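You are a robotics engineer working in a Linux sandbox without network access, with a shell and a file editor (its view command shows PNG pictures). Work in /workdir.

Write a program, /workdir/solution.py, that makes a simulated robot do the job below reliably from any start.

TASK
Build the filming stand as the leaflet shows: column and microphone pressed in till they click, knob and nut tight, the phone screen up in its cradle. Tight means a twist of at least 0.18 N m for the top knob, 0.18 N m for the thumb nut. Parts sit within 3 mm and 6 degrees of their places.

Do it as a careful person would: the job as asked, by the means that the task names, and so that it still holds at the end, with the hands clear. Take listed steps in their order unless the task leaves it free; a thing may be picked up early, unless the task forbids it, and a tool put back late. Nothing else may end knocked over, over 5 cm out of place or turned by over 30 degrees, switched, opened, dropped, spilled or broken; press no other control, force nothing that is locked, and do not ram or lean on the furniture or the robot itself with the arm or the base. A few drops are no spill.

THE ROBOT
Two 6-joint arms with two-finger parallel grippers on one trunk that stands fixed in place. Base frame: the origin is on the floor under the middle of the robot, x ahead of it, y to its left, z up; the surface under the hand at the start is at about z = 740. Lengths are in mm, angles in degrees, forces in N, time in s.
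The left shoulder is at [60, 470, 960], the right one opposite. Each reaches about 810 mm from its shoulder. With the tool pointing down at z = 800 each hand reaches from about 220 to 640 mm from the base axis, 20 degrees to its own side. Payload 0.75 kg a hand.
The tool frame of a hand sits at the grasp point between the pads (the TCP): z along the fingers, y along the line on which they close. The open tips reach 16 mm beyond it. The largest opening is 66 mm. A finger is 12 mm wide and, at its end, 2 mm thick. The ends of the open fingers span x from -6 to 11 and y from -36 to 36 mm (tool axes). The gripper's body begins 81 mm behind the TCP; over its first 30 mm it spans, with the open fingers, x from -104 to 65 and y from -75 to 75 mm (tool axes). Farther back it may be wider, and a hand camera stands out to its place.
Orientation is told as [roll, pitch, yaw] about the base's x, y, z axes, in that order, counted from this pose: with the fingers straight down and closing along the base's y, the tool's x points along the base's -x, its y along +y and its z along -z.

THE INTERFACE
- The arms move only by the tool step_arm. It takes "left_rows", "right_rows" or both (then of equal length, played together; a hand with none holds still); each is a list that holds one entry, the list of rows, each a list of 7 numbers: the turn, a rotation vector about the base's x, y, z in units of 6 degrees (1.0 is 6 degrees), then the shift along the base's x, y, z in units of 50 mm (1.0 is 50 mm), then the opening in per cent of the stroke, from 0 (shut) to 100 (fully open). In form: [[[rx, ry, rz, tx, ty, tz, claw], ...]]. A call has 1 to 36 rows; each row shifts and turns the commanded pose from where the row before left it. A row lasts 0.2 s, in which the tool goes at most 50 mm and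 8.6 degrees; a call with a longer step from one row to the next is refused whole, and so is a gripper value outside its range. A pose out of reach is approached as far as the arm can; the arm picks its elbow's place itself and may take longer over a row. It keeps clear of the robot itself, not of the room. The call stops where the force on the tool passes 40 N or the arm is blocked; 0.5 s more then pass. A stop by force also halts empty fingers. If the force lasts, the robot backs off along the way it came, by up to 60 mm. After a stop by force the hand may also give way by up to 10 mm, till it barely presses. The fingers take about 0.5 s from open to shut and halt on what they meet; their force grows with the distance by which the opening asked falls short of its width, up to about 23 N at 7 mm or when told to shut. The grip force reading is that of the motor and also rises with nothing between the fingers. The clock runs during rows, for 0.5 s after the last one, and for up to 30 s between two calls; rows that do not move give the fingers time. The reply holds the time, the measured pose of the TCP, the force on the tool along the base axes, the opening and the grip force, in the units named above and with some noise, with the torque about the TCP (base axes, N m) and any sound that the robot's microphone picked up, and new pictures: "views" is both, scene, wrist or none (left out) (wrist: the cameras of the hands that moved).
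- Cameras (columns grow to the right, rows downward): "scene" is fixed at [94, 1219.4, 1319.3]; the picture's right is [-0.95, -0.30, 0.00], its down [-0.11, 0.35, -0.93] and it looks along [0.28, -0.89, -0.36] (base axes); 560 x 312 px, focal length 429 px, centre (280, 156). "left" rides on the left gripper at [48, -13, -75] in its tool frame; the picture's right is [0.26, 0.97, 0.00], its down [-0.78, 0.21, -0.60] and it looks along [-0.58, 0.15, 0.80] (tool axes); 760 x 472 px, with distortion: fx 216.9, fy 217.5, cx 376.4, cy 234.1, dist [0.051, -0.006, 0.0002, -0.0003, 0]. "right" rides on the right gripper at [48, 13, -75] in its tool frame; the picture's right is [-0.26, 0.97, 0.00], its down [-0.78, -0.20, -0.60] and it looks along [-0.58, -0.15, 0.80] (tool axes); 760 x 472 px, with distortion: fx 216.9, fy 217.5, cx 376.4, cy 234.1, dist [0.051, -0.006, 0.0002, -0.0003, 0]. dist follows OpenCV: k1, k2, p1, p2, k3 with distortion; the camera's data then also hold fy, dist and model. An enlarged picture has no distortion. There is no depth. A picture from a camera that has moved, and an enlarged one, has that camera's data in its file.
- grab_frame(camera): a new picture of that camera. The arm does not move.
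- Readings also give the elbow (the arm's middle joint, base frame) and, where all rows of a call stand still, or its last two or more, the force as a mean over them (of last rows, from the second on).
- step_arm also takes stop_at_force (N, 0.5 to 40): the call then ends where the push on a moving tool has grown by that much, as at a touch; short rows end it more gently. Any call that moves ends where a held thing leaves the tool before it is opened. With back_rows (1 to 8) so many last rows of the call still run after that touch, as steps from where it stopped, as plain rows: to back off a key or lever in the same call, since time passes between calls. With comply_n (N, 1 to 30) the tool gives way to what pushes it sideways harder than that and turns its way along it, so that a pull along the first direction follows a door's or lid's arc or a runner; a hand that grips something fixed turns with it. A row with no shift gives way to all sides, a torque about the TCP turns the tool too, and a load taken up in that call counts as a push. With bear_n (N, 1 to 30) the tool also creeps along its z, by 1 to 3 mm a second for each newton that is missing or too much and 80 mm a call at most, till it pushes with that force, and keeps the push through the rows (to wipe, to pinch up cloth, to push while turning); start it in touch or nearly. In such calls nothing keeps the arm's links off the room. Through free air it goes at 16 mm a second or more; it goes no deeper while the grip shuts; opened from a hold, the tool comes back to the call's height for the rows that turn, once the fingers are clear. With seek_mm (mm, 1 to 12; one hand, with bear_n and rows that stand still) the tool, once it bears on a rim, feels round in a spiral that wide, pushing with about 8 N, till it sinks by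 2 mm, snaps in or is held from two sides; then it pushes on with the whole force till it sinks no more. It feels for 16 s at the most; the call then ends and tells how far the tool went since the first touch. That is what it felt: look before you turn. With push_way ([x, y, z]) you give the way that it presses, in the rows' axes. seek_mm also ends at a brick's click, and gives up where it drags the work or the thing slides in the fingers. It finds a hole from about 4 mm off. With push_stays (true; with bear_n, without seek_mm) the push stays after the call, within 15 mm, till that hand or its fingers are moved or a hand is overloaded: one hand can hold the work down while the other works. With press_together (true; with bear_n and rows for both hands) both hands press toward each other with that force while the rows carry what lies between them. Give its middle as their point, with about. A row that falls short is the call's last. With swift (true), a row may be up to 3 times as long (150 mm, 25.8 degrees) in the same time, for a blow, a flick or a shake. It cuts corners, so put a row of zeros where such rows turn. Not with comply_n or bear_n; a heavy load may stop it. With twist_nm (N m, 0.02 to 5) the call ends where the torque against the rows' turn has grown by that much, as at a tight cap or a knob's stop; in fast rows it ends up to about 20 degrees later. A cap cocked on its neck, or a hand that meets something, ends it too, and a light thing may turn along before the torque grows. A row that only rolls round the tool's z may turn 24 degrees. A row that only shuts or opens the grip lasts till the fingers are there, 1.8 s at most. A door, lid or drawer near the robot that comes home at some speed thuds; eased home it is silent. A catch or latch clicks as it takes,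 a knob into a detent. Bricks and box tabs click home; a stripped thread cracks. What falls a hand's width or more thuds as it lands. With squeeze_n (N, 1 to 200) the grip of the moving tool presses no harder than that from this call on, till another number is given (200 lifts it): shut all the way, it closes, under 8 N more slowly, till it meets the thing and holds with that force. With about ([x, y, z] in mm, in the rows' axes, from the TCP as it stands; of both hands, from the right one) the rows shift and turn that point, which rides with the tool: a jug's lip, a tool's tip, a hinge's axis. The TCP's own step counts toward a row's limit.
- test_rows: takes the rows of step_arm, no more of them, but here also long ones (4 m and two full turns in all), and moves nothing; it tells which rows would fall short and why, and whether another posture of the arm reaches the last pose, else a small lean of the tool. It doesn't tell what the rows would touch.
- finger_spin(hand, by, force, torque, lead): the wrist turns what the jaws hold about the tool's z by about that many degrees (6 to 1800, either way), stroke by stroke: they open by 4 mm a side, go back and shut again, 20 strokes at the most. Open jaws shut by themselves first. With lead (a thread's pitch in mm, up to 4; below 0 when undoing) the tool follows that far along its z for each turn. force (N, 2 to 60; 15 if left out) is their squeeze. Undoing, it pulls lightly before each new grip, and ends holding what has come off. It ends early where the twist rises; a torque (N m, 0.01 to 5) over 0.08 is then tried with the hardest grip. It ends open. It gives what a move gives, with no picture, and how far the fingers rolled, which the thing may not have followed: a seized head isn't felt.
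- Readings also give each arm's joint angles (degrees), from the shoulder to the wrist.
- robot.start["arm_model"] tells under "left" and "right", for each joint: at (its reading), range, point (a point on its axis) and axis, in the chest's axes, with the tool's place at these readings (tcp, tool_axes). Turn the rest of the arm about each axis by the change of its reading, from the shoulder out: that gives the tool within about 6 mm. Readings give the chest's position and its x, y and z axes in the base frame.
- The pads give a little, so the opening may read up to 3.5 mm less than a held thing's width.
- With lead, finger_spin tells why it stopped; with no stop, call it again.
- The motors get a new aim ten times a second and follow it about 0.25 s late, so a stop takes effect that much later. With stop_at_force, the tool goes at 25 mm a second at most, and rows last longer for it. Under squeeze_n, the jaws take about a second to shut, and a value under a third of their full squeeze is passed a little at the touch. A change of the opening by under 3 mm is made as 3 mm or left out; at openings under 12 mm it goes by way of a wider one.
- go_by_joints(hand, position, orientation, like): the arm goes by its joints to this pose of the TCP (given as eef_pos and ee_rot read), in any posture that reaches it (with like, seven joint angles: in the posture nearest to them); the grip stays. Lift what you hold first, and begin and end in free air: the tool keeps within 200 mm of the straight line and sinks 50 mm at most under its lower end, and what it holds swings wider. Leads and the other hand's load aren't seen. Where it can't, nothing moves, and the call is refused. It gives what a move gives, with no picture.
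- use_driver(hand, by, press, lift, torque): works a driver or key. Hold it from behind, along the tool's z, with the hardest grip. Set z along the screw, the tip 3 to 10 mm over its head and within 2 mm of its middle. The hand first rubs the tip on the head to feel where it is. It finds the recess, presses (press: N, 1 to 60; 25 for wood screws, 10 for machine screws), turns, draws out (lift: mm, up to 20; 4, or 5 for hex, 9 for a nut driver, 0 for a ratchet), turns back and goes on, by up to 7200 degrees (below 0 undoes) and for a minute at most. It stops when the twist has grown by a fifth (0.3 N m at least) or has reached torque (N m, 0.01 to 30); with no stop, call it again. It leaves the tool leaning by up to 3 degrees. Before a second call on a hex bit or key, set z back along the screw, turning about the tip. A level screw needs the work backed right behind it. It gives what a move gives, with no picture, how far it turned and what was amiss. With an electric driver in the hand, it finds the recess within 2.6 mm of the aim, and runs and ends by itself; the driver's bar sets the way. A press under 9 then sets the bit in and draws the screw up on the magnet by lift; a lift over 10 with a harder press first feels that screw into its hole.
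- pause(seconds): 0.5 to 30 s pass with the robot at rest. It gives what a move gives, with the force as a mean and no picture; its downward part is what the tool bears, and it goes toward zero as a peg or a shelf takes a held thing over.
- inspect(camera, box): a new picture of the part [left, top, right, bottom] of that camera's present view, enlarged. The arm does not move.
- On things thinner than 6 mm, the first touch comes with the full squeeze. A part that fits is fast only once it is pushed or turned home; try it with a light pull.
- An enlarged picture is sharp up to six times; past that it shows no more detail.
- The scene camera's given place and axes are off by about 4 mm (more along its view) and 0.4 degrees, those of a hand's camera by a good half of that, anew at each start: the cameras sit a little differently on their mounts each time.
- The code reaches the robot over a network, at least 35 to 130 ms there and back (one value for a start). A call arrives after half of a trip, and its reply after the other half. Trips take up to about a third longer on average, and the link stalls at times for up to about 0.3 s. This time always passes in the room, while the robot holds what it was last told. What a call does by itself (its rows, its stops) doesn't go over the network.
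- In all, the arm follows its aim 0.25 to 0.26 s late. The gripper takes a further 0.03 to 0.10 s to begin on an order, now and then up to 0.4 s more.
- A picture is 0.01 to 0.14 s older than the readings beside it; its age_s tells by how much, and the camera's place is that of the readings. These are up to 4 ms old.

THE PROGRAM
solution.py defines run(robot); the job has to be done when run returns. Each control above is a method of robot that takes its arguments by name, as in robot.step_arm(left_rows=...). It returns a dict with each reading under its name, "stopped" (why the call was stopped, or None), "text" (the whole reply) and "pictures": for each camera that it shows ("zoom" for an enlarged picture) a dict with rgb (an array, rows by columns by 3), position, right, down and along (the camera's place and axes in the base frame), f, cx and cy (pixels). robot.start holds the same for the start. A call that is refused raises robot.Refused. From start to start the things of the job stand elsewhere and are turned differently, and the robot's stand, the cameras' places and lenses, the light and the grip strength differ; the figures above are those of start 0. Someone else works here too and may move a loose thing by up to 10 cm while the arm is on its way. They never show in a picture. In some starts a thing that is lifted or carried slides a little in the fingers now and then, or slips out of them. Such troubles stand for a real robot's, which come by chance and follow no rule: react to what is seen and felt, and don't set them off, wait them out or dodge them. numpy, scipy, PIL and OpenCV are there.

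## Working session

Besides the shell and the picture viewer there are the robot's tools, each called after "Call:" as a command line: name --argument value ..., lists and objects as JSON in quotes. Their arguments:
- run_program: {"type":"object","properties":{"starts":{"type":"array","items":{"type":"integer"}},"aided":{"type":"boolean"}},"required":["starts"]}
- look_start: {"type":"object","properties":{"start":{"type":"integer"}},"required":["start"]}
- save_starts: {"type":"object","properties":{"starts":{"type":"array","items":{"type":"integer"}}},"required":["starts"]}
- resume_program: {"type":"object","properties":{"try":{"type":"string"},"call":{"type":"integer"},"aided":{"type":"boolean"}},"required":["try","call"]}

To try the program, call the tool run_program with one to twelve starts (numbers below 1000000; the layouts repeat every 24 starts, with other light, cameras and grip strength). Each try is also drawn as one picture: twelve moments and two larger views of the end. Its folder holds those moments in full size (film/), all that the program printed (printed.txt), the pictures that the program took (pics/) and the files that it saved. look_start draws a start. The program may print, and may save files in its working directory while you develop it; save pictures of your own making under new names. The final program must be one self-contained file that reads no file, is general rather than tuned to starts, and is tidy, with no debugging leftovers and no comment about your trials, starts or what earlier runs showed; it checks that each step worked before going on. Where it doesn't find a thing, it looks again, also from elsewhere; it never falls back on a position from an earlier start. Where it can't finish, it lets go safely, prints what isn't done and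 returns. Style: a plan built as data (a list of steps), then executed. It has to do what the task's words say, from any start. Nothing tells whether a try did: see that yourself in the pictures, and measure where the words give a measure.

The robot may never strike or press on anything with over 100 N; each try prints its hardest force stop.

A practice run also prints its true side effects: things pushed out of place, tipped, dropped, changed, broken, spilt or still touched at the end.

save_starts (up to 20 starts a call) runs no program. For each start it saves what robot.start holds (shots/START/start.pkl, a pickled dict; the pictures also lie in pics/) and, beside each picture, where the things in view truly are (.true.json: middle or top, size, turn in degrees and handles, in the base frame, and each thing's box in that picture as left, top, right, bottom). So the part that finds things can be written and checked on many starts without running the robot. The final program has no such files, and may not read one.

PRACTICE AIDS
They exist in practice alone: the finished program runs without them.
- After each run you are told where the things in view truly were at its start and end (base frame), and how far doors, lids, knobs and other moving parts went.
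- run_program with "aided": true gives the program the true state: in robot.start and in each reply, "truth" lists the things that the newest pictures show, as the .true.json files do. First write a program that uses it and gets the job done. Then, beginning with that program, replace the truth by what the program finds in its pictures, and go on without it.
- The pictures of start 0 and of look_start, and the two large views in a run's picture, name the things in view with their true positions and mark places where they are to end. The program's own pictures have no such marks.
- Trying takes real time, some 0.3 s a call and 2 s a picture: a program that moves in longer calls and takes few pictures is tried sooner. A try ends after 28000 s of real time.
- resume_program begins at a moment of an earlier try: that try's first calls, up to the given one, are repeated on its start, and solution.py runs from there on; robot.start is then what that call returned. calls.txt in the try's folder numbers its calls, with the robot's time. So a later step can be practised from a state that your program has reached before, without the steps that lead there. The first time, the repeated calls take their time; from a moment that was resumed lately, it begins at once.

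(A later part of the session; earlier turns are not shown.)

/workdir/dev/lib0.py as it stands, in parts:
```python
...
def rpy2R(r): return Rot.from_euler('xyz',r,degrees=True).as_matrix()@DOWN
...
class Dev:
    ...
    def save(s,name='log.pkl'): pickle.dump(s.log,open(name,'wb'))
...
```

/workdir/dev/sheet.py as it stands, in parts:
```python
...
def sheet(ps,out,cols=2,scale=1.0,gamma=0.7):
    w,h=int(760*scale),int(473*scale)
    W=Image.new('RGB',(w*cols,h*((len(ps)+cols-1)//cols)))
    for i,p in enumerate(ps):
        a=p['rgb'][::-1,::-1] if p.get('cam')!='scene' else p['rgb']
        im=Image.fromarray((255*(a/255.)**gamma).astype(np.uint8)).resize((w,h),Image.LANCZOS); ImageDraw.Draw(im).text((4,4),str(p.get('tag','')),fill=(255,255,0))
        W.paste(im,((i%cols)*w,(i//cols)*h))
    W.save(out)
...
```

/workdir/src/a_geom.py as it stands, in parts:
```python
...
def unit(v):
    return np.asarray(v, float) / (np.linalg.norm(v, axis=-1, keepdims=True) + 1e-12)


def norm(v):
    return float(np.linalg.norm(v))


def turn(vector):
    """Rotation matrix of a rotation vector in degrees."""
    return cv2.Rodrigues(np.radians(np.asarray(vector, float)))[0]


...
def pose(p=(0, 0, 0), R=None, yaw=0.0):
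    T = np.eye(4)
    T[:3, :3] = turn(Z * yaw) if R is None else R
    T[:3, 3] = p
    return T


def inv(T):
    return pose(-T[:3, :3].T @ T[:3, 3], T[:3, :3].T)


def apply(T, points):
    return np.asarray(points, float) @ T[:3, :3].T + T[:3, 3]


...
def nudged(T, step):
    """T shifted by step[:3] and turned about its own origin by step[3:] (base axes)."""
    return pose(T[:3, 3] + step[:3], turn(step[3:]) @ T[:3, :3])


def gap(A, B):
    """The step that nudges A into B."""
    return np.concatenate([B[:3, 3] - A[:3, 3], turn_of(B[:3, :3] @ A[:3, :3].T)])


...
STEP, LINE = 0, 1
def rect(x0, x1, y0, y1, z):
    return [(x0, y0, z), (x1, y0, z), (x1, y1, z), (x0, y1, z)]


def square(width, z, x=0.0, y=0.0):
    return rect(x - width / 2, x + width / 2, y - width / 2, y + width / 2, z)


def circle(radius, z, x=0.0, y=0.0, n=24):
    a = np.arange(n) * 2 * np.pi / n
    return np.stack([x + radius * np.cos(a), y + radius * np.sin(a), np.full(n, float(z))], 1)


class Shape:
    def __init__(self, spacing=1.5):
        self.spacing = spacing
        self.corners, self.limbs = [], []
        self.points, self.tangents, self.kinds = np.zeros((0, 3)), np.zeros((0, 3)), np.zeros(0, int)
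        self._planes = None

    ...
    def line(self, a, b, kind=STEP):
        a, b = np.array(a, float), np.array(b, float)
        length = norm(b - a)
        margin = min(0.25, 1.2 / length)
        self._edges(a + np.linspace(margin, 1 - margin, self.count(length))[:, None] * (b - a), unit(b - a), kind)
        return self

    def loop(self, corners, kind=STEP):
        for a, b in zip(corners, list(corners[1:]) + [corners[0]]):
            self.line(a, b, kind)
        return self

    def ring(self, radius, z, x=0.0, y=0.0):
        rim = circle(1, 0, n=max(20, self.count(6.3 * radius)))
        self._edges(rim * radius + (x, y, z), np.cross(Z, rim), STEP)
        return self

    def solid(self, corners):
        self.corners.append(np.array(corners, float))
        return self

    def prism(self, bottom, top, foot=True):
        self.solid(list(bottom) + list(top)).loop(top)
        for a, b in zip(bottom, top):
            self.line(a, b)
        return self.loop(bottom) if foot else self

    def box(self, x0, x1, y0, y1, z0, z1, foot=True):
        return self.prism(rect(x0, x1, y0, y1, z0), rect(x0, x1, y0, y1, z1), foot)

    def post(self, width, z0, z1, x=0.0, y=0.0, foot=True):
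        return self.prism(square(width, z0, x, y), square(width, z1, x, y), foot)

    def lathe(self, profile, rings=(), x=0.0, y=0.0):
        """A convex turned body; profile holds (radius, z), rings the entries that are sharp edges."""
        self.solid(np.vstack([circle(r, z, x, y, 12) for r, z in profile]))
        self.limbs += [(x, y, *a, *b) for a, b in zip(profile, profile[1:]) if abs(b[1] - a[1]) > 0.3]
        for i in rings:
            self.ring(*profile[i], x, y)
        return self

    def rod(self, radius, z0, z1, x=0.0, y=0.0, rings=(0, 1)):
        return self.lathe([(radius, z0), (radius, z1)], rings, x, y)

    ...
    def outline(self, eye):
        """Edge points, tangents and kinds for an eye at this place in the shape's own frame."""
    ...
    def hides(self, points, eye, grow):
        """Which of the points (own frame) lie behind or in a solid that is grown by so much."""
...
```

View /workdir/dev/sheet.png

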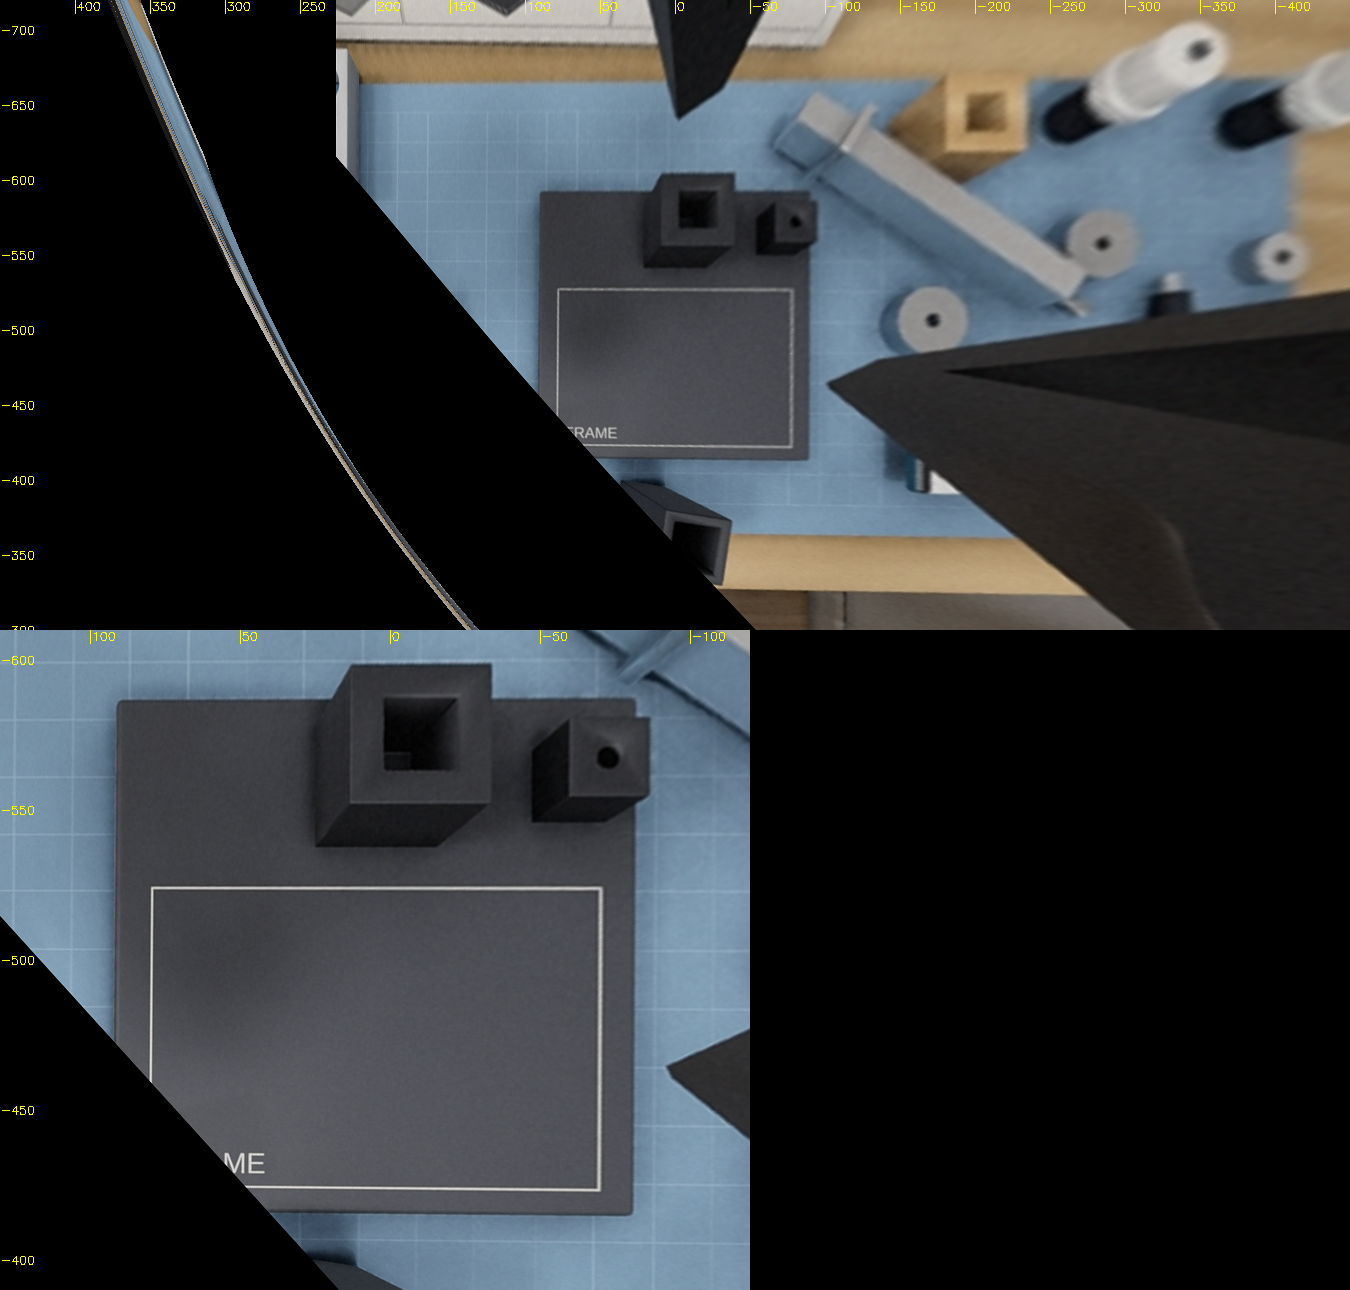

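```bash
cd /workdir; cat > src/c_vision.py <<'EOF'
# ---------------------------------------------------------------------------
# Vision: shapes are fitted to the edges in one or more pictures
# ---------------------------------------------------------------------------
class Body:
    """A rigid thing with a pose T in its parent's frame (the base frame if it has none)."""

    def __init__(self, name, shape, T=None, parent=None):
        self.name, self.shape, self.parent = name, shape, parent
        self.T = np.eye(4) if T is None else T

    @property
    def world(self):
        return self.T if self.parent is None else self.parent.world @ self.T

    @property
    def place(self):
        return self.world[:3, 3]

    def chain(self):
        return [self] + (self.parent.chain() if self.parent else [])

    def attach(self, parent):
        self.T = self.world if parent is None else inv(parent.world) @ self.world
        self.parent = parent


class View:
    """A picture, taken by a camera body whose axes are right, down and along."""

    def __init__(self, picture, camera):
        self.camera, self.rgb = camera, picture["rgb"]
        self.f = np.array([picture["f"], picture.get("fy", picture["f"])], float)
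        self.centre = np.array([picture["cx"], picture["cy"]], float) + PIXEL_SHIFT
        self.k = np.array(picture.get("dist", np.zeros(5)), float)
        self.size = np.array(self.rgb.shape[1::-1])
        self._levels = {}

    def level(self, blur):
        if blur not in self._levels:
            self._levels[blur] = cv2.GaussianBlur(np.log(self.rgb.astype(np.float32) + 25), (0, 0), 0.7 * blur)
        return self._levels[blur]

    def pixels(self, local):
        """Pixels of points in the camera's frame; those far outside the field go off the picture."""
        flat = local[..., :2] / np.maximum(local[..., 2:], 1e-3)
        r2 = np.minimum((flat ** 2).sum(-1, keepdims=True), 5.0)
        return flat * (1 + self.k[0] * r2 + self.k[1] * r2 ** 2) * self.f + self.centre

    def project(self, points):
        return self.pixels(apply(inv(self.camera.world), points))

    def inside(self, uv, margin=2.0):
        return ((uv > margin) & (uv < self.size - 1 - margin)).all(-1)

    def sample(self, image, uv):
        uv = uv.astype(np.float32)
        return cv2.remap(image, uv[..., 0], uv[..., 1], cv2.INTER_LINEAR, borderMode=cv2.BORDER_REPLICATE)

    def hidden(self, points, bodies):
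        result = np.zeros(len(points), bool)
        for body in bodies:
            if body.shape.corners and not result.all():
                back = inv(body.world)
                result[~result] = body.shape.hides(apply(back, points[~result]), apply(back, self.camera.place),
                                                   body.shape.halo)
        return result

    def edges(self, body, hiders, spacing=4.0):
        """The body's edge points that should show: own-frame points, tangents, kinds."""
        T = body.world
        points, tangents, kinds = body.shape.outline(apply(inv(T), self.camera.place))
        to_camera = inv(self.camera.world) @ T
        local = apply(to_camera, points)
        uv = self.pixels(local)
        pace = np.linalg.norm(self.pixels(local + 0.1 * tangents @ to_camera[:3, :3].T) - uv, axis=1) * 10
        keep = np.flatnonzero(self.inside(uv, 4) & (local[:, 2] > 15) & (pace * local[:, 2] > 0.2 * self.f[0]))
        travelled = np.floor(np.cumsum(pace[keep] * body.shape.spacing) / spacing)
        keep = keep[np.diff(travelled, prepend=-1) > 0]
        keep = keep[~self.hidden(apply(T, points[keep]), [body] + [b for b in hiders if b is not body])]
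        return points[keep], tangents[keep], kinds[keep]

    def normals(self, body, points, tangents):
        to_camera = inv(self.camera.world) @ body.world
        local = apply(to_camera, points)
        uv = self.pixels(local)
        way = unit(self.pixels(local + 0.1 * tangents @ to_camera[:3, :3].T) - uv)
        return uv, np.stack([-way[:, 1], way[:, 0]], 1), local[:, 2]

    def response(self, uv, normal, kind, stride, reach):
        """How much of an edge (or a bright line) lies at each of 2 * reach + 1 strides along the normals."""
        offsets = np.arange(-reach - 2, reach + 3)[None, :, None] * stride
        along = np.stack([normal[:, 1], -normal[:, 0]], 1)[:, None] * min(stride, 2.0)
        track = uv[:, None] + offsets * normal[:, None]
        image = self.level(2 ** int(max(0, np.round(np.log2(stride)))))
        profile = sum(self.sample(image, track + k * along) for k in (-2, -1, 0, 1, 2)) / 5
        if kind == LINE:
            grey = profile.mean(2)
            return 3 * np.maximum(np.minimum(grey[:, 2:-2] - grey[:, :-4], grey[:, 2:-2] - grey[:, 4:]), 0), profile
        change = profile[:, 3:-1] - profile[:, 1:-3]
        grey = change.mean(2, keepdims=True)
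        return np.sqrt(grey[..., 0] ** 2 + 3 * ((change - grey) ** 2).mean(2)), profile


class Trace:
    """Where a view shows edges near those of a body as it is now believed to lie."""
    REACH, PEAKS = 9, 4

    def __init__(self, view, body, edges, kind, radius):
        self.view, self.body = view, body
        self.points, self.tangents = edges
        uv, self.normal, depth = view.normals(body, *edges)
        self.scale = view.f[0] / depth
        scale = np.median(self.scale)
        self.radius = radius * scale
        self.stride = max(0.8, self.radius / self.REACH, (0.45 if kind == LINE else 0.12) * scale)
        response, _ = view.response(uv, self.normal, kind, self.stride, self.REACH)
        left, mid, right = response[:, :-2], response[:, 1:-1], response[:, 2:]
        strength = np.where((mid > left) & (mid >= right), mid, 0)
        best = np.argsort(-strength, axis=1)[:, :self.PEAKS]
        exact = best + 1 - self.REACH + np.take_along_axis(
            0.5 * (left - right) / np.minimum(left - 2 * mid + right, -1e-9), best, 1).clip(-0.5, 0.5)
        self.strength = np.take_along_axis(strength, best, 1)
        self.trust = self.strength ** 2 / (self.strength ** 2 + 0.04 ** 2)
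        self.marks = (uv * self.normal).sum(1)[:, None] + exact * self.stride
        self.grain = np.hypot(0.4 * self.stride, 0.15 * self.scale)

    def misses(self):
        world = apply(self.body.world, self.points)
        uv = self.view.project(world)
        return world, uv, self.marks - (uv * self.normal).sum(1)[:, None]

    def matched(self):
        """For each point, whether a clear edge lies on it."""
        close = np.abs(self.misses()[2]) < 2 * self.grain[:, None]
        return (close & (self.strength > 0.03)).any(1)

    def equations(self, width, nodes):
        world, uv, miss = self.misses()
        sigma = np.maximum(width * self.radius, self.grain)[:, None]
        likely = self.trust * (0.05 + np.minimum(self.strength, 0.3)) * np.exp(-0.5 * (miss / sigma) ** 2)
        share = likely / (likely.sum(1, keepdims=True) + 0.015)
        weight = share.sum(1)
        mean = (share * miss).sum(1) / (weight + 1e-9)
        slope = np.stack([((self.view.project(world + 0.01 * axis) - uv) * self.normal).sum(1) * 100
                          for axis in (X, Y, Z)], 1)
        J = np.zeros((len(world), 6 * len(nodes)))
        for sign, chain in ((1, self.body.chain()), (-1, self.view.camera.chain())):
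            for i, node in enumerate(nodes):
                if node in chain:
                    axes = node.parent.world[:3, :3] if node.parent else np.eye(3)
                    J[:, 6 * i:6 * i + 3] += sign * slope @ axes
                    J[:, 6 * i + 3:6 * i + 6] += sign * np.radians(np.cross(world - node.place, slope)) @ axes
        return J, mean, weight / (6 * self.grain * sigma[:, 0])


def traces_of(views, bodies, hiders, radius):
    traces = []
    for view in views:
        for body in bodies:
            points, tangents, kinds = view.edges(body, hiders)
            for kind in (STEP, LINE):
                chosen = kinds == kind
                if chosen.sum() >= 3:
                    traces.append(Trace(view, body, (points[chosen], tangents[chosen]), kind, radius))
    return traces


def fit(views, bodies, free, hiders, radii=(4, 2, 1), priors=None):
    """Moves the free bodies ({body: six standard deviations}) till the bodies' edges lie on the pictures' edges.

    radii: how far from where they are believed to be (mm) edges are sought, round by round.
    Returns for each body the share and the number of its points that found an edge."""
    nodes = list(free)
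    means = [(priors or {}).get(node, node.T).copy() for node in nodes]
    stiffness = 1 / np.concatenate([np.asarray(free[node], float) for node in nodes] or [[]]) ** 2
    traces = []
    for radius in radii:
        traces = traces_of(views, bodies, hiders, radius)
        for width in (0.5, 0.4, 0.3, 0.2, 0.15, 0.1) if nodes else ():
            H = np.diag(stiffness)
            g = stiffness * np.concatenate([gap(node.T, mean) for node, mean in zip(nodes, means)])
            for trace in traces:
                J, miss, weight = trace.equations(width, nodes)
                H += J.T @ (J * weight[:, None])
                g += J.T @ (miss * weight)
            for node, step in zip(nodes, np.linalg.solve(H, g).reshape(-1, 6)):
                node.T = nudged(node.T, step)
    found = {body: np.concatenate([t.matched() for t in traces if t.body is body] or [[]]) for body in bodies}
    return {body: (float(hits.mean()) if len(hits) else 0.0, int(hits.sum())) for body, hits in found.items()}
EOF
sed -i 's/def __init__(self, spacing=1.5):/def __init__(self, spacing=1.0, halo=-0.35):/; s/        self.spacing = spacing$/        self.spacing, self.halo = spacing, halo/' src/a_geom.py
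cat > dev/pshapes.py <<'EOF'
PIXEL_SHIFT=0.0
P0=dict(mat=dict(x0=-150,x1=150,y0=-400,y1=400,gx=-130,gy=-380,px=20,py=20),
 base=dict(w=170,t=10,sx=58,sw=40,sh=42,hole=21,mx=58,my=-65,mw=24,mh=28,mr=3.3,f0=-76,f1=24,fw=75),
 column=dict(w=20,c0=20,c1=24,cw=30,top=196,ch=2,tw=17,sr=4,end=218),
 mic=dict(pr=3,p1=14,hr=7,h1=44,r0=8,z0=44,R=11.5,z1=49,z2=66,r3=5,end=74),
 short=dict(w=30,h=55,hole=21),long=dict(w=30,h=75,hole=21),
 yoke=dict(b0=-18,b1=18,a0=-74,yi=75,yo=117,t=16,hole=21,lx=-53,ly=96,lr=14.5),
 boom=dict(x0=-115,x1=75,w=16,t=16,hole=21,sx=58,sr=4,sh=56,p0=-105,p1=-75,pr=4,ph=22),
 washer=dict(r=15,h=9,hr=4.5),weight=dict(r=21,h=12,hr=4.4),
 knob=dict(r=15.8,h=18,r2=12,h2=22,r3=6,top=24,z0=0),nut=dict(r=12.8,h=16,hr=4,z0=3,r0=9),
 lamp=dict(br=14,z0=24,fr=20,z1=29,tr=16.5,z2=43,r3=14,top=45,dr=4,dz=46),
 cradle=dict(w=31.5,l=62.5,t=8,h=15,wall=2.5,yw=35,wy0=28,wy1=52,wx=22,hx=15,hr=4.5),
 phone=dict(w=28,l=59,t=9,s0=-40,s1=54,by=-49,br=4.5),
 holder=dict(w=44,h=30,hole=22),
)
def make(name,p):
    from types import SimpleNamespace as NS
    p=NS(**p); s=Shape()
    if FIXED: s.count=lambda l:FIXED
    if name=='mat':
        s=Shape(3); 
        if FIXED: s.count=lambda l:200
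        s.loop(rect(p.x0,p.x1,p.y0,p.y1,0))
        if GRID:
          for i in range(14): s.line((p.gx+i*p.px,-380,0),(p.gx+i*p.px,380,0),LINE)
          for i in range(39): s.line((-130,p.gy+i*p.py,0),(130,p.gy+i*p.py,0),LINE)
    if name=='base':
        s.post(p.w,0,p.t).post(p.sw,p.t,p.sh,p.sx).post(p.mw,p.t,p.mh,p.mx,p.my).loop(square(p.hole,p.sh,p.sx)).ring(p.mr,p.mh,p.mx,p.my).loop(rect(p.f0,p.f1,-p.fw,p.fw,p.t),LINE)
    if name=='column':
        s.post(p.w,0,p.c0).post(p.cw,p.c0,p.c1).post(p.w,p.c1,p.top-p.ch).prism(square(p.w,p.top-p.ch),square(p.tw,p.top),False).rod(p.sr,p.top,p.end)
    if name=='mic':
        s.rod(p.pr,0,p.p1).rod(p.hr,p.p1,p.h1).lathe([(p.r0,p.z0),(p.R,p.z1),(p.R,p.z2),(p.r3,p.end)],[0,3])
    if name in('short','long','holder'):
        s.post(p.w,0,p.h).loop(square(p.hole,p.h))
    if name=='yoke':
        s.solid(rect(p.b0,p.b1,-p.yi-1,p.yi+1,0)+rect(p.b0,p.b1,-p.yi-1,p.yi+1,p.t))
        o=[(p.b1,-p.yo),(p.b1,p.yo),(p.a0,p.yo),(p.a0,p.yi),(p.b0,p.yi),(p.b0,-p.yi),(p.a0,-p.yi),(p.a0,-p.yo)]
        for z in(0,p.t): s.loop([(*c,z) for c in o])
        for c in o: s.line((*c,0),(*c,p.t))
        for k in(-1,1):
            s.solid(rect(p.a0,p.b1,k*p.yi,k*p.yo,0)+rect(p.a0,p.b1,k*p.yi,k*p.yo,p.t)).ring(p.lr,p.t,p.lx,k*p.ly)
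        s.loop(square(p.hole,p.t))
    if name=='boom':
        s.box(p.x0,p.x1,-p.w,p.w,0,p.t).loop(square(p.hole,p.t)).rod(p.sr,p.t,p.sh,p.sx).rod(p.pr,p.t,p.ph,p.p0).rod(p.pr,p.t,p.ph,p.p1)
    if name in('washer','weight'): s.rod(p.r,0,p.h).ring(p.hr,p.h)
    if name=='knob': s.lathe([(p.r,p.z0),(p.r,p.h),(p.r2,p.h2),(p.r3,p.top)],[0,1])
    if name=='nut': s.rod(p.r,p.z0,p.h).ring(p.hr,p.h).rod(p.r0,0,p.z0)
    if name=='lamp': s.rod(p.br,0,p.z0).rod(p.fr,p.z0,p.z1).lathe([(p.tr,p.z1),(p.tr,p.z2),(p.r3,p.top)],[0]).ring(p.dr,p.dz)
    if name=='cradle':
        s.solid(rect(-p.w,p.w,-p.l,p.l,0)+rect(-p.w,p.w,-p.l,p.l,p.t)).loop(rect(-p.w,p.w,-p.l,p.l,0))
        for k in(-1,1):
            s.line((k*p.w,-p.yw,p.t),(k*p.w,p.yw,p.t)).ring(p.hr,p.t,k*p.hx).loop(rect(-p.wx,p.wx,k*p.wy0,k*p.wy1,p.t))
            wi,li=p.w-p.wall,p.l-p.wall
            o=[(-p.w,p.yw),(-p.w,p.l),(p.w,p.l),(p.w,p.yw),(wi,p.yw),(wi,li),(-wi,li),(-wi,p.yw)]
            s.loop([(x,k*y,p.h) for x,y in o])
            for x,y in o[:4]: s.line((x,k*y,0 if y==p.l else p.t),(x,k*y,p.h))
            for r in((-p.w,-wi,k*p.yw,k*p.l),(wi,p.w,k*p.yw,k*p.l),(-p.w,p.w,k*li,k*p.l)): s.solid(rect(*r,0)+rect(*r,p.h))
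    if name=='phone':
        s.box(-p.w,p.w,-p.l,p.l,0,p.t).line((-p.w,p.s0,p.t),(p.w,p.s0,p.t)).line((-p.w,p.s1,p.t),(p.w,p.s1,p.t)).ring(p.br,p.t,0,p.by)
    return s
FIXED=0; GRID=0
def finger_shape(width):
    s=Shape(halo=1.5)
    for k in(-1,1):
        y=width/2
        s.solid([(x,k*(y+d),z) for x,d,z in[(-6,0,16),(6,0,16),(-6,3,16),(6,3,16),(-22,0,-60),(22,0,-60),(-22,32,-45),(22,32,-45),(-22,0,-81),(22,30,-81)]])
    return s
EOF
cat > dev/common.py <<'EOF'
import sys,pickle,json,time
for f in ('src/a_geom.py','dev/pshapes.py','src/c_vision.py','dev/lib0.py'): exec(open('/workdir/'+f).read())
from PIL import Image
def campose(p): 
    R=np.array([p['right'],p['down'],p['along']]).T; u,_,v=np.linalg.svd(R); return pose(p['position'],u@v)
def overlay(view,bodies,hiders,S=1,gamma=.7):
    im=cv2.resize((255*(view.rgb/255.)**gamma).astype(np.uint8),None,fx=S,fy=S,interpolation=cv2.INTER_CUBIC)
    for t in traces_of([view],bodies,hiders,1):
        uv=t.misses()[1]
        for q,m in zip(uv,t.matched()): cv2.circle(im,(int(((q[0]+.5)*S-.5)*16),int(((q[1]+.5)*S-.5)*16)),14,(0,255,0) if m else (255,0,0),-1,cv2.LINE_AA,4)
    return im[::-1,::-1]
def tile(ims,cols,out='/workdir/dev/sheet.png',scale=1):
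    h,w=max(i.shape[0] for i in ims),max(i.shape[1] for i in ims)
    W=np.zeros((h*((len(ims)+cols-1)//cols),w*cols,3),np.uint8)
    for i,im in enumerate(ims): W[(i//cols)*h:(i//cols)*h+im.shape[0],(i%cols)*w:(i%cols)*w+im.shape[1]]=im
    if scale!=1: W=cv2.resize(W,None,fx=scale,fy=scale,interpolation=cv2.INTER_AREA)
    Image.fromarray(W).save(out)
NAMES={'stand base':'base','square column':'column','microphone':'mic','short spacer':'short','long spacer':'long','lamp yoke':'yoke','camera boom':'boom','thick washer':'washer','counterweight':'weight','top knob':'knob','thumb nut':'nut','spot lamp':'lamp','phone cradle':'cradle','phone':'phone'}
CENTRE=dict(base=(0,0,21),column=(0,0,109),mic=(0,0,37),short=(0,0,27.5),long=(0,0,37.5),yoke=(-28,0,8),boom=(-20,0,28),washer=(0,0,4.5),weight=(0,0,6),knob=(0,0,12),nut=(0,0,8),lamp=(0,0,23),cradle=(0,0,7.5),phone=(0,0,4.5))
def truth_things(s):
    seen={}
    for c in ('scene','left','right'):
        for t in json.load(open(f'/workdir/shots/{s}/pics/000_{c}.true.json'))['things']: seen[(t['name'],tuple(t['centre']))]=t
    return list(seen.values())
np.set_printoptions(precision=2,suppress=True,linewidth=200)
EOF
cat > dev/ba1.py <<'EOF'
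exec(open('dev/common.py').read())
L=pickle.load(open('runs/008_start0/log.pkl','rb'))
B=[]
for t in truth_things(0):
    n=NAMES[t['name']]; R=turn(Z*(t['yaw']+90))
    if n=='column': R=turn(Z*(-122))@turn(Y*92)
    if n=='mic': R=turn(Z*(168))@turn(Y*83)
    T=pose(np.array(t['centre'])-R@CENTRE[n],R)
    if n not in('column','mic','phone'): T[2,3]=746
    if n=='phone': T[2,3]=758
    B.append(Body(n,make(n,P0[n]),T))
mat=Body('mat',make('mat',P0['mat']),pose((515,0,746))); B.append(mat)
cams=[];views=[]
for i in range(0,len(L),2):
    h=L[i]['cam']; rd=L[i]['read']; T0=campose(L[i])
    cam=Body(h,None,T0.copy()); v=View(L[i],cam); vz=View(L[i+1],cam)
    tool=pose(rd[h+'_eef_pos'],rpy2R(rd[h+'_ee_rot']))
    fin=Body('f',finger_shape(66),inv(T0)@tool,cam)
    best=None
    guesses=[np.zeros(3)]+[gap(c.T0,c.T)[3:] for c in cams[-2:] if c.name==h]+[np.array(g) for g in[(0,0,3),(0,0,-3),(0,3,0),(0,-3,0),(3,0,0),(-3,0,0)]]
    for g in guesses:
        cam.T=nudged(T0,np.r_[0,0,0,g])
        q=fit([v],B,{cam:[6,6,6,4,4,4]},B+[fin],radii=(20,10,4),priors={cam:T0})
        sc=sum(x[1] for x in q.values())
        if best is None or sc>best[0]: best=(sc,cam.T.copy())
    cam.T=best[1]; q=fit([v,vz],B,{cam:[6,6,6,4,4,4]},B+[fin],radii=(4,2),priors={cam:T0})
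    cam.T0=T0; cam.fin=fin; cam.views=[v,vz]; cams.append(cam)
    print(i,L[i]['tag'],best[0],gap(T0,cam.T))
pickle.dump(([c.T for c in cams],[(b.name,b.T) for b in B]),open('dev/ba1.pkl','wb'))
tile([overlay(cams[i].views[0],B,B+[cams[i].fin]) for i in (2,14,24,28)],2)
EOF
time python3 dev/ba1.py
```

```text
0 thumb nut0 478 [-0.38  5.48  3.55  2.18  0.7  -7.57]
2 thumb nut1 414 [-2.86 -2.35  3.66  3.85  2.55 -7.73]
4 microphone0 450 [ 3.33  3.37  4.97  2.68  1.08 -7.15]
6 microphone1 610 [-3.11 -3.07  3.99  4.2   2.47 -7.77]
8 top knob0 368 [ 8.01  8.53 12.12  0.97  1.91 -7.2 ]
10 top knob1 624 [-3.35 -2.33  4.48  4.55  2.   -7.84]
12 thick washer0 367 [ 3.16  1.89  4.98  3.13  0.32 -7.  ]
14 thick washer1 711 [-3.69 -3.53  3.96  4.65  1.84 -7.77]
16 spot lamp0 247 [ 2.11 -1.86  3.6   4.01 -0.03 -5.42]
18 spot lamp1 627 [-3.24 -3.66  3.43  5.1   1.77 -7.45]
20 counterweight0 607 [ 0.61  1.9   4.05  2.81  1.39 -6.49]
22 counterweight1 811 [-1.21 -5.08  5.07  3.09  4.02 -7.6 ]
24 phone0 666 [-0.46  4.68  4.36  2.34  1.45 -7.34]
26 phone1 627 [-3.4  -3.31  3.35  3.12  3.3  -7.67]
28 square column0 523 [ 5.82  0.81  4.99  3.05  2.24 -5.94]
30 square column1 639 [-2.48 -5.41  3.26  3.73  3.28 -7.39]
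32 holder0 539 [-0.05  1.64  3.78  4.56  1.72 -6.34]
34 holder1 697 [-3.2  -5.66  3.37  4.21  3.16 -7.17]
36 socket0 918 [ 0.9   0.57  3.6   4.07  3.05 -5.73]
38 socket1 516 [-2.   -5.98  3.77  3.41  4.12 -7.11]
40 short spacer0 1046 [-4.21 -3.13  0.18  0.15  0.05  4.36]
42 short spacer1 652 [ 3.11 -3.03  1.97 -3.31  1.37  2.7 ]
44 stand base0 695 [-2.52 -3.33  1.25 -0.4   1.72  4.11]
46 stand base1 1245 [ 0.15 -6.35  1.97 -2.98  1.28  3.62]
48 camera boom0 689 [-3.03 -4.81 -1.04  0.39  0.16  4.29]
50 camera boom1 824 [ 3.18 -6.16  0.92 -3.13  0.13  3.6 ]
52 lamp yoke0 490 [-3.4  -5.55 -1.8   0.31 -0.13  4.02]
54 lamp yoke1 405 [ 3.49  0.17  2.66 -3.59 -0.39  2.56]
56 phone cradle0 476 [-2.72 -5.38 -0.88  0.24  0.05  4.47]
58 phone cradle1 560 [ 2.96 -6.8   0.92 -3.46  0.04  3.41]
real	0m38.031s
user	0m37.438s
sys	0m0.680s
```

View /workdir/dev/sheet.png

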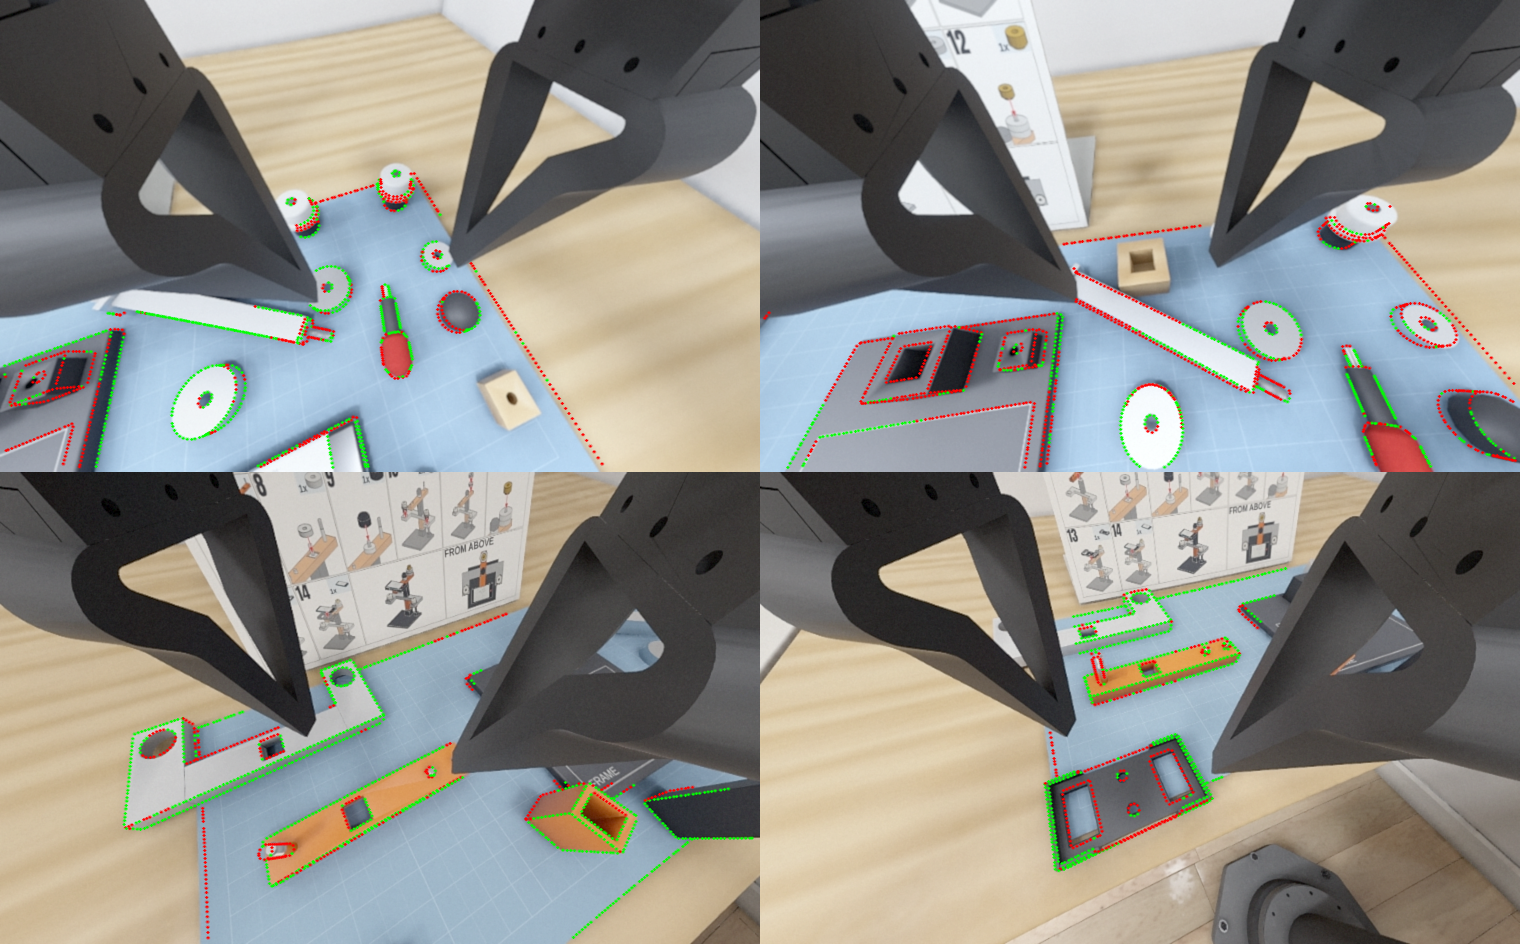

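```bash
cd /workdir; cat > dev/ba2.py <<'EOF'
exec(open('dev/common.py').read())
from scipy.spatial import cKDTree
Shape.count=lambda s,l:max(2,int(l/s.spacing+0.371))
L=pickle.load(open('runs/008_start0/log.pkl','rb'))
import os
if os.path.exists('dev/ba2.pkl'): CT,BT,P=pickle.load(open('dev/ba2.pkl','rb'))
else:
    CT,BT=pickle.load(open('dev/ba1.pkl','rb')); P={k:dict(v) for k,v in P0.items()}
    BT.append(('holder',pose((625,-162,746)))); P['mat'].update(y0=-392,y1=392,x1=147,x0=-152)
    P['yoke'].update(b0=-22,yi=74); P['cradle'].update(wy0=31,wy1=53,wx=20)
BT0=pickle.load(open('dev/ba1.pkl','rb'))[1]
radii=eval(sys.argv[1]); GRID=int(sys.argv[2])
if len(sys.argv)>3: exec(sys.argv[3])
B=[Body(n,make(n,P[n]),T) for n,T in BT]
cams=[]
for i in range(0,len(L),2):
    h=L[i]['cam']; rd=L[i]['read']; T0=campose(L[i]); cam=Body(h,None,CT[i//2]); cam.T0=T0
    cam.views=[View(L[i],cam),View(L[i+1],cam)]
    cam.fin=Body('f',finger_shape(66),inv(T0)@pose(rd[h+'_eef_pos'],rpy2R(rd[h+'_ee_rot'])),cam); cams.append(cam)
keys=[(n,k) for n in P for k in P[n]]; nb,nc=len(B),len(cams); N=6*(nb+nc)+len(keys)
KNOWN={('base','w'),('base','sh'),('column','end'),('column','cw'),('mic','end'),('short','w'),('short','h'),('long','w'),('long','h'),('yoke','yo'),('yoke','t'),('boom','w'),('boom','sh'),('washer','h'),('weight','h'),('nut','h'),('lamp','dz'),('cradle','h'),('phone','t'),('phone','l'),('phone','w'),('yoke','b1')}
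for radius in radii:
    tr=[]
    for c in cams:
        for t in traces_of(c.views,B,B+[c.fin],radius): tr.append(t)
    pert={n:[make(n,{**P[n],k:P[n][k]+1e-3}) for k in P[n]] for n in P}
    for t in tr:
        eye=apply(inv(t.body.world),t.view.camera.place); o=t.body.shape.outline(eye)[0]; idx=cKDTree(o).query(t.points)[1]
        D=[]
        for s in pert[t.body.name]:
            o2=s.outline(eye)[0]; D.append((o2[idx]-o[idx])/1e-3 if len(o2)==len(o) else 0*o[idx])
        t.D=np.array(D)
    for width in (.5,.4,.3,.2,.15,.1):
        H=np.zeros((N,N)); g=np.zeros(N)
        for i,b in enumerate(B):
            sg=np.array([.5,.5,.01,.01,.01,1.]); m=BT0[i][1] if i<len(BT0) else b.T
            if b.name in('column','mic'): sg=np.array([2,2,2,3,3,3.]); m=b.T
            if b.name in('yoke','boom'): sg[:2]=3
            if b.name=='base': sg[[0,1,5]]=.01
            if b.name=='mat': sg[:]=.01; sg[5]=1
            if b.name=='holder': sg[:2]=10
            if b.name=='phone': sg[2]=.3
            H[range(6*i,6*i+6),range(6*i,6*i+6)]+=1/sg**2; g[6*i:6*i+6]+=gap(b.T,m)/sg**2
        for i,c in enumerate(cams): j=6*(nb+i); H[range(j,j+6),range(j,j+6)]+=1/25
        for i,(n,k) in enumerate(keys):
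            j=6*(nb+nc)+i
            if (n,k) in KNOWN: H[j,j]+=1/.1**2; g[j]+=(P0[n][k]-P[n][k])/.1**2
            else: H[j,j]+=1/1.**2
        for t in tr:
            J,miss,w=t.equations(width,[t.body,t.view.camera])
            Jp=np.einsum('nj,knj->nk',J[:,:3],t.D@t.body.T[:3,:3].T)
            bi,ci=B.index(t.body),nb+cams.index(t.view.camera); p0=6*(nb+nc)+keys.index((t.body.name,list(P[t.body.name])[0]))
            ix=np.r_[6*bi:6*bi+6,6*ci:6*ci+6,p0:p0+len(t.D)]; J=np.hstack([J,Jp])
            H[np.ix_(ix,ix)]+=J.T@(J*w[:,None]); g[ix]+=J.T@(miss*w)
        x=np.linalg.solve(H,g)
        for i,b in enumerate(B+cams): b.T=nudged(b.T,x[6*i:6*i+6])
        dp=x[6*(nb+nc):]
        for (n,k),d in zip(keys,dp): P[n][k]+=d
        for t in tr:
            p0=keys.index((t.body.name,list(P[t.body.name])[0])); t.points=t.points+np.einsum('k,knj->nj',dp[p0:p0+len(t.D)],t.D)
    for b in B: b.shape=make(b.name,P[b.name])
    print(radius,np.mean(np.concatenate([t.matched() for t in tr])))
for n in P: print(n,' '.join('%s=%.2f'%kv for kv in P[n].items()))
pickle.dump(([c.T for c in cams],[(b.name,b.T) for b in B],P),open('dev/ba2.pkl','wb'))
def show(idx,cols=3,scale=.75): tile([overlay(cams[i//2].views[i%2],B,B+[cams[i//2].fin]) for i in idx],cols,scale=scale)
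show([3,7,19,23,27,37,49,53,57])
EOF
rm -f dev/ba2.pkl; time python3 dev/ba2.py "(5,4,3,2,2,1)" 0
```

```text
5 0.7367705531516782
4 0.7495928517980545
3 0.7556827353437523
2 0.7536962414828925
2 0.7517926089354661
1 0.7542260980599852
mat x0=-150.64 x1=150.00 y0=-397.32 y1=396.33 gx=-130.00 gy=-380.00 px=20.00 py=20.00
base w=169.67 t=11.63 sx=55.50 sw=39.50 sh=41.62 hole=20.33 mx=55.53 my=-62.09 mw=23.52 mh=29.49 mr=3.07 f0=-76.44 f1=22.24 fw=73.19
column w=20.37 c0=27.67 c1=27.65 cw=29.93 top=196.13 ch=2.12 tw=16.07 sr=3.89 end=217.87
mic pr=2.89 p1=13.74 hr=6.88 h1=43.62 r0=7.37 z0=43.83 R=11.38 z1=48.05 z2=67.46 r3=2.27 end=74.06
short w=29.83 h=54.76 hole=20.63
long w=29.71 h=74.76 hole=21.14
yoke b0=-17.02 b1=17.24 a0=-74.99 yi=75.31 yo=117.23 t=15.54 hole=20.23 lx=-53.47 ly=95.95 lr=14.84
boom x0=-114.91 x1=75.31 w=15.82 t=15.36 hole=20.16 sx=55.56 sr=3.84 sh=56.06 p0=-104.07 p1=-75.92 pr=3.80 ph=21.58
washer r=15.11 h=9.02 hr=4.23
weight r=21.17 h=11.93 hr=4.09
knob r=15.55 h=17.17 r2=12.62 h2=21.24 r3=5.25 top=21.79 z0=1.09
nut r=12.64 h=15.91 hr=4.12 z0=3.49 r0=8.70
lamp br=14.65 z0=23.50 fr=20.12 z1=28.78 tr=20.11 z2=38.66 r3=15.41 top=46.57 dr=4.84 dz=46.13
cradle w=29.68 l=61.51 t=8.11 h=14.65 wall=-0.07 yw=31.67 wy0=30.88 wy1=52.69 wx=20.32 hx=14.04 hr=4.17
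phone w=27.46 l=58.22 t=8.17 s0=-40.38 s1=52.73 by=-49.84 br=4.25
holder w=44.36 h=32.03 hole=21.41
real	0m21.349s
user	0m20.871s
sys	0m0.540s
```

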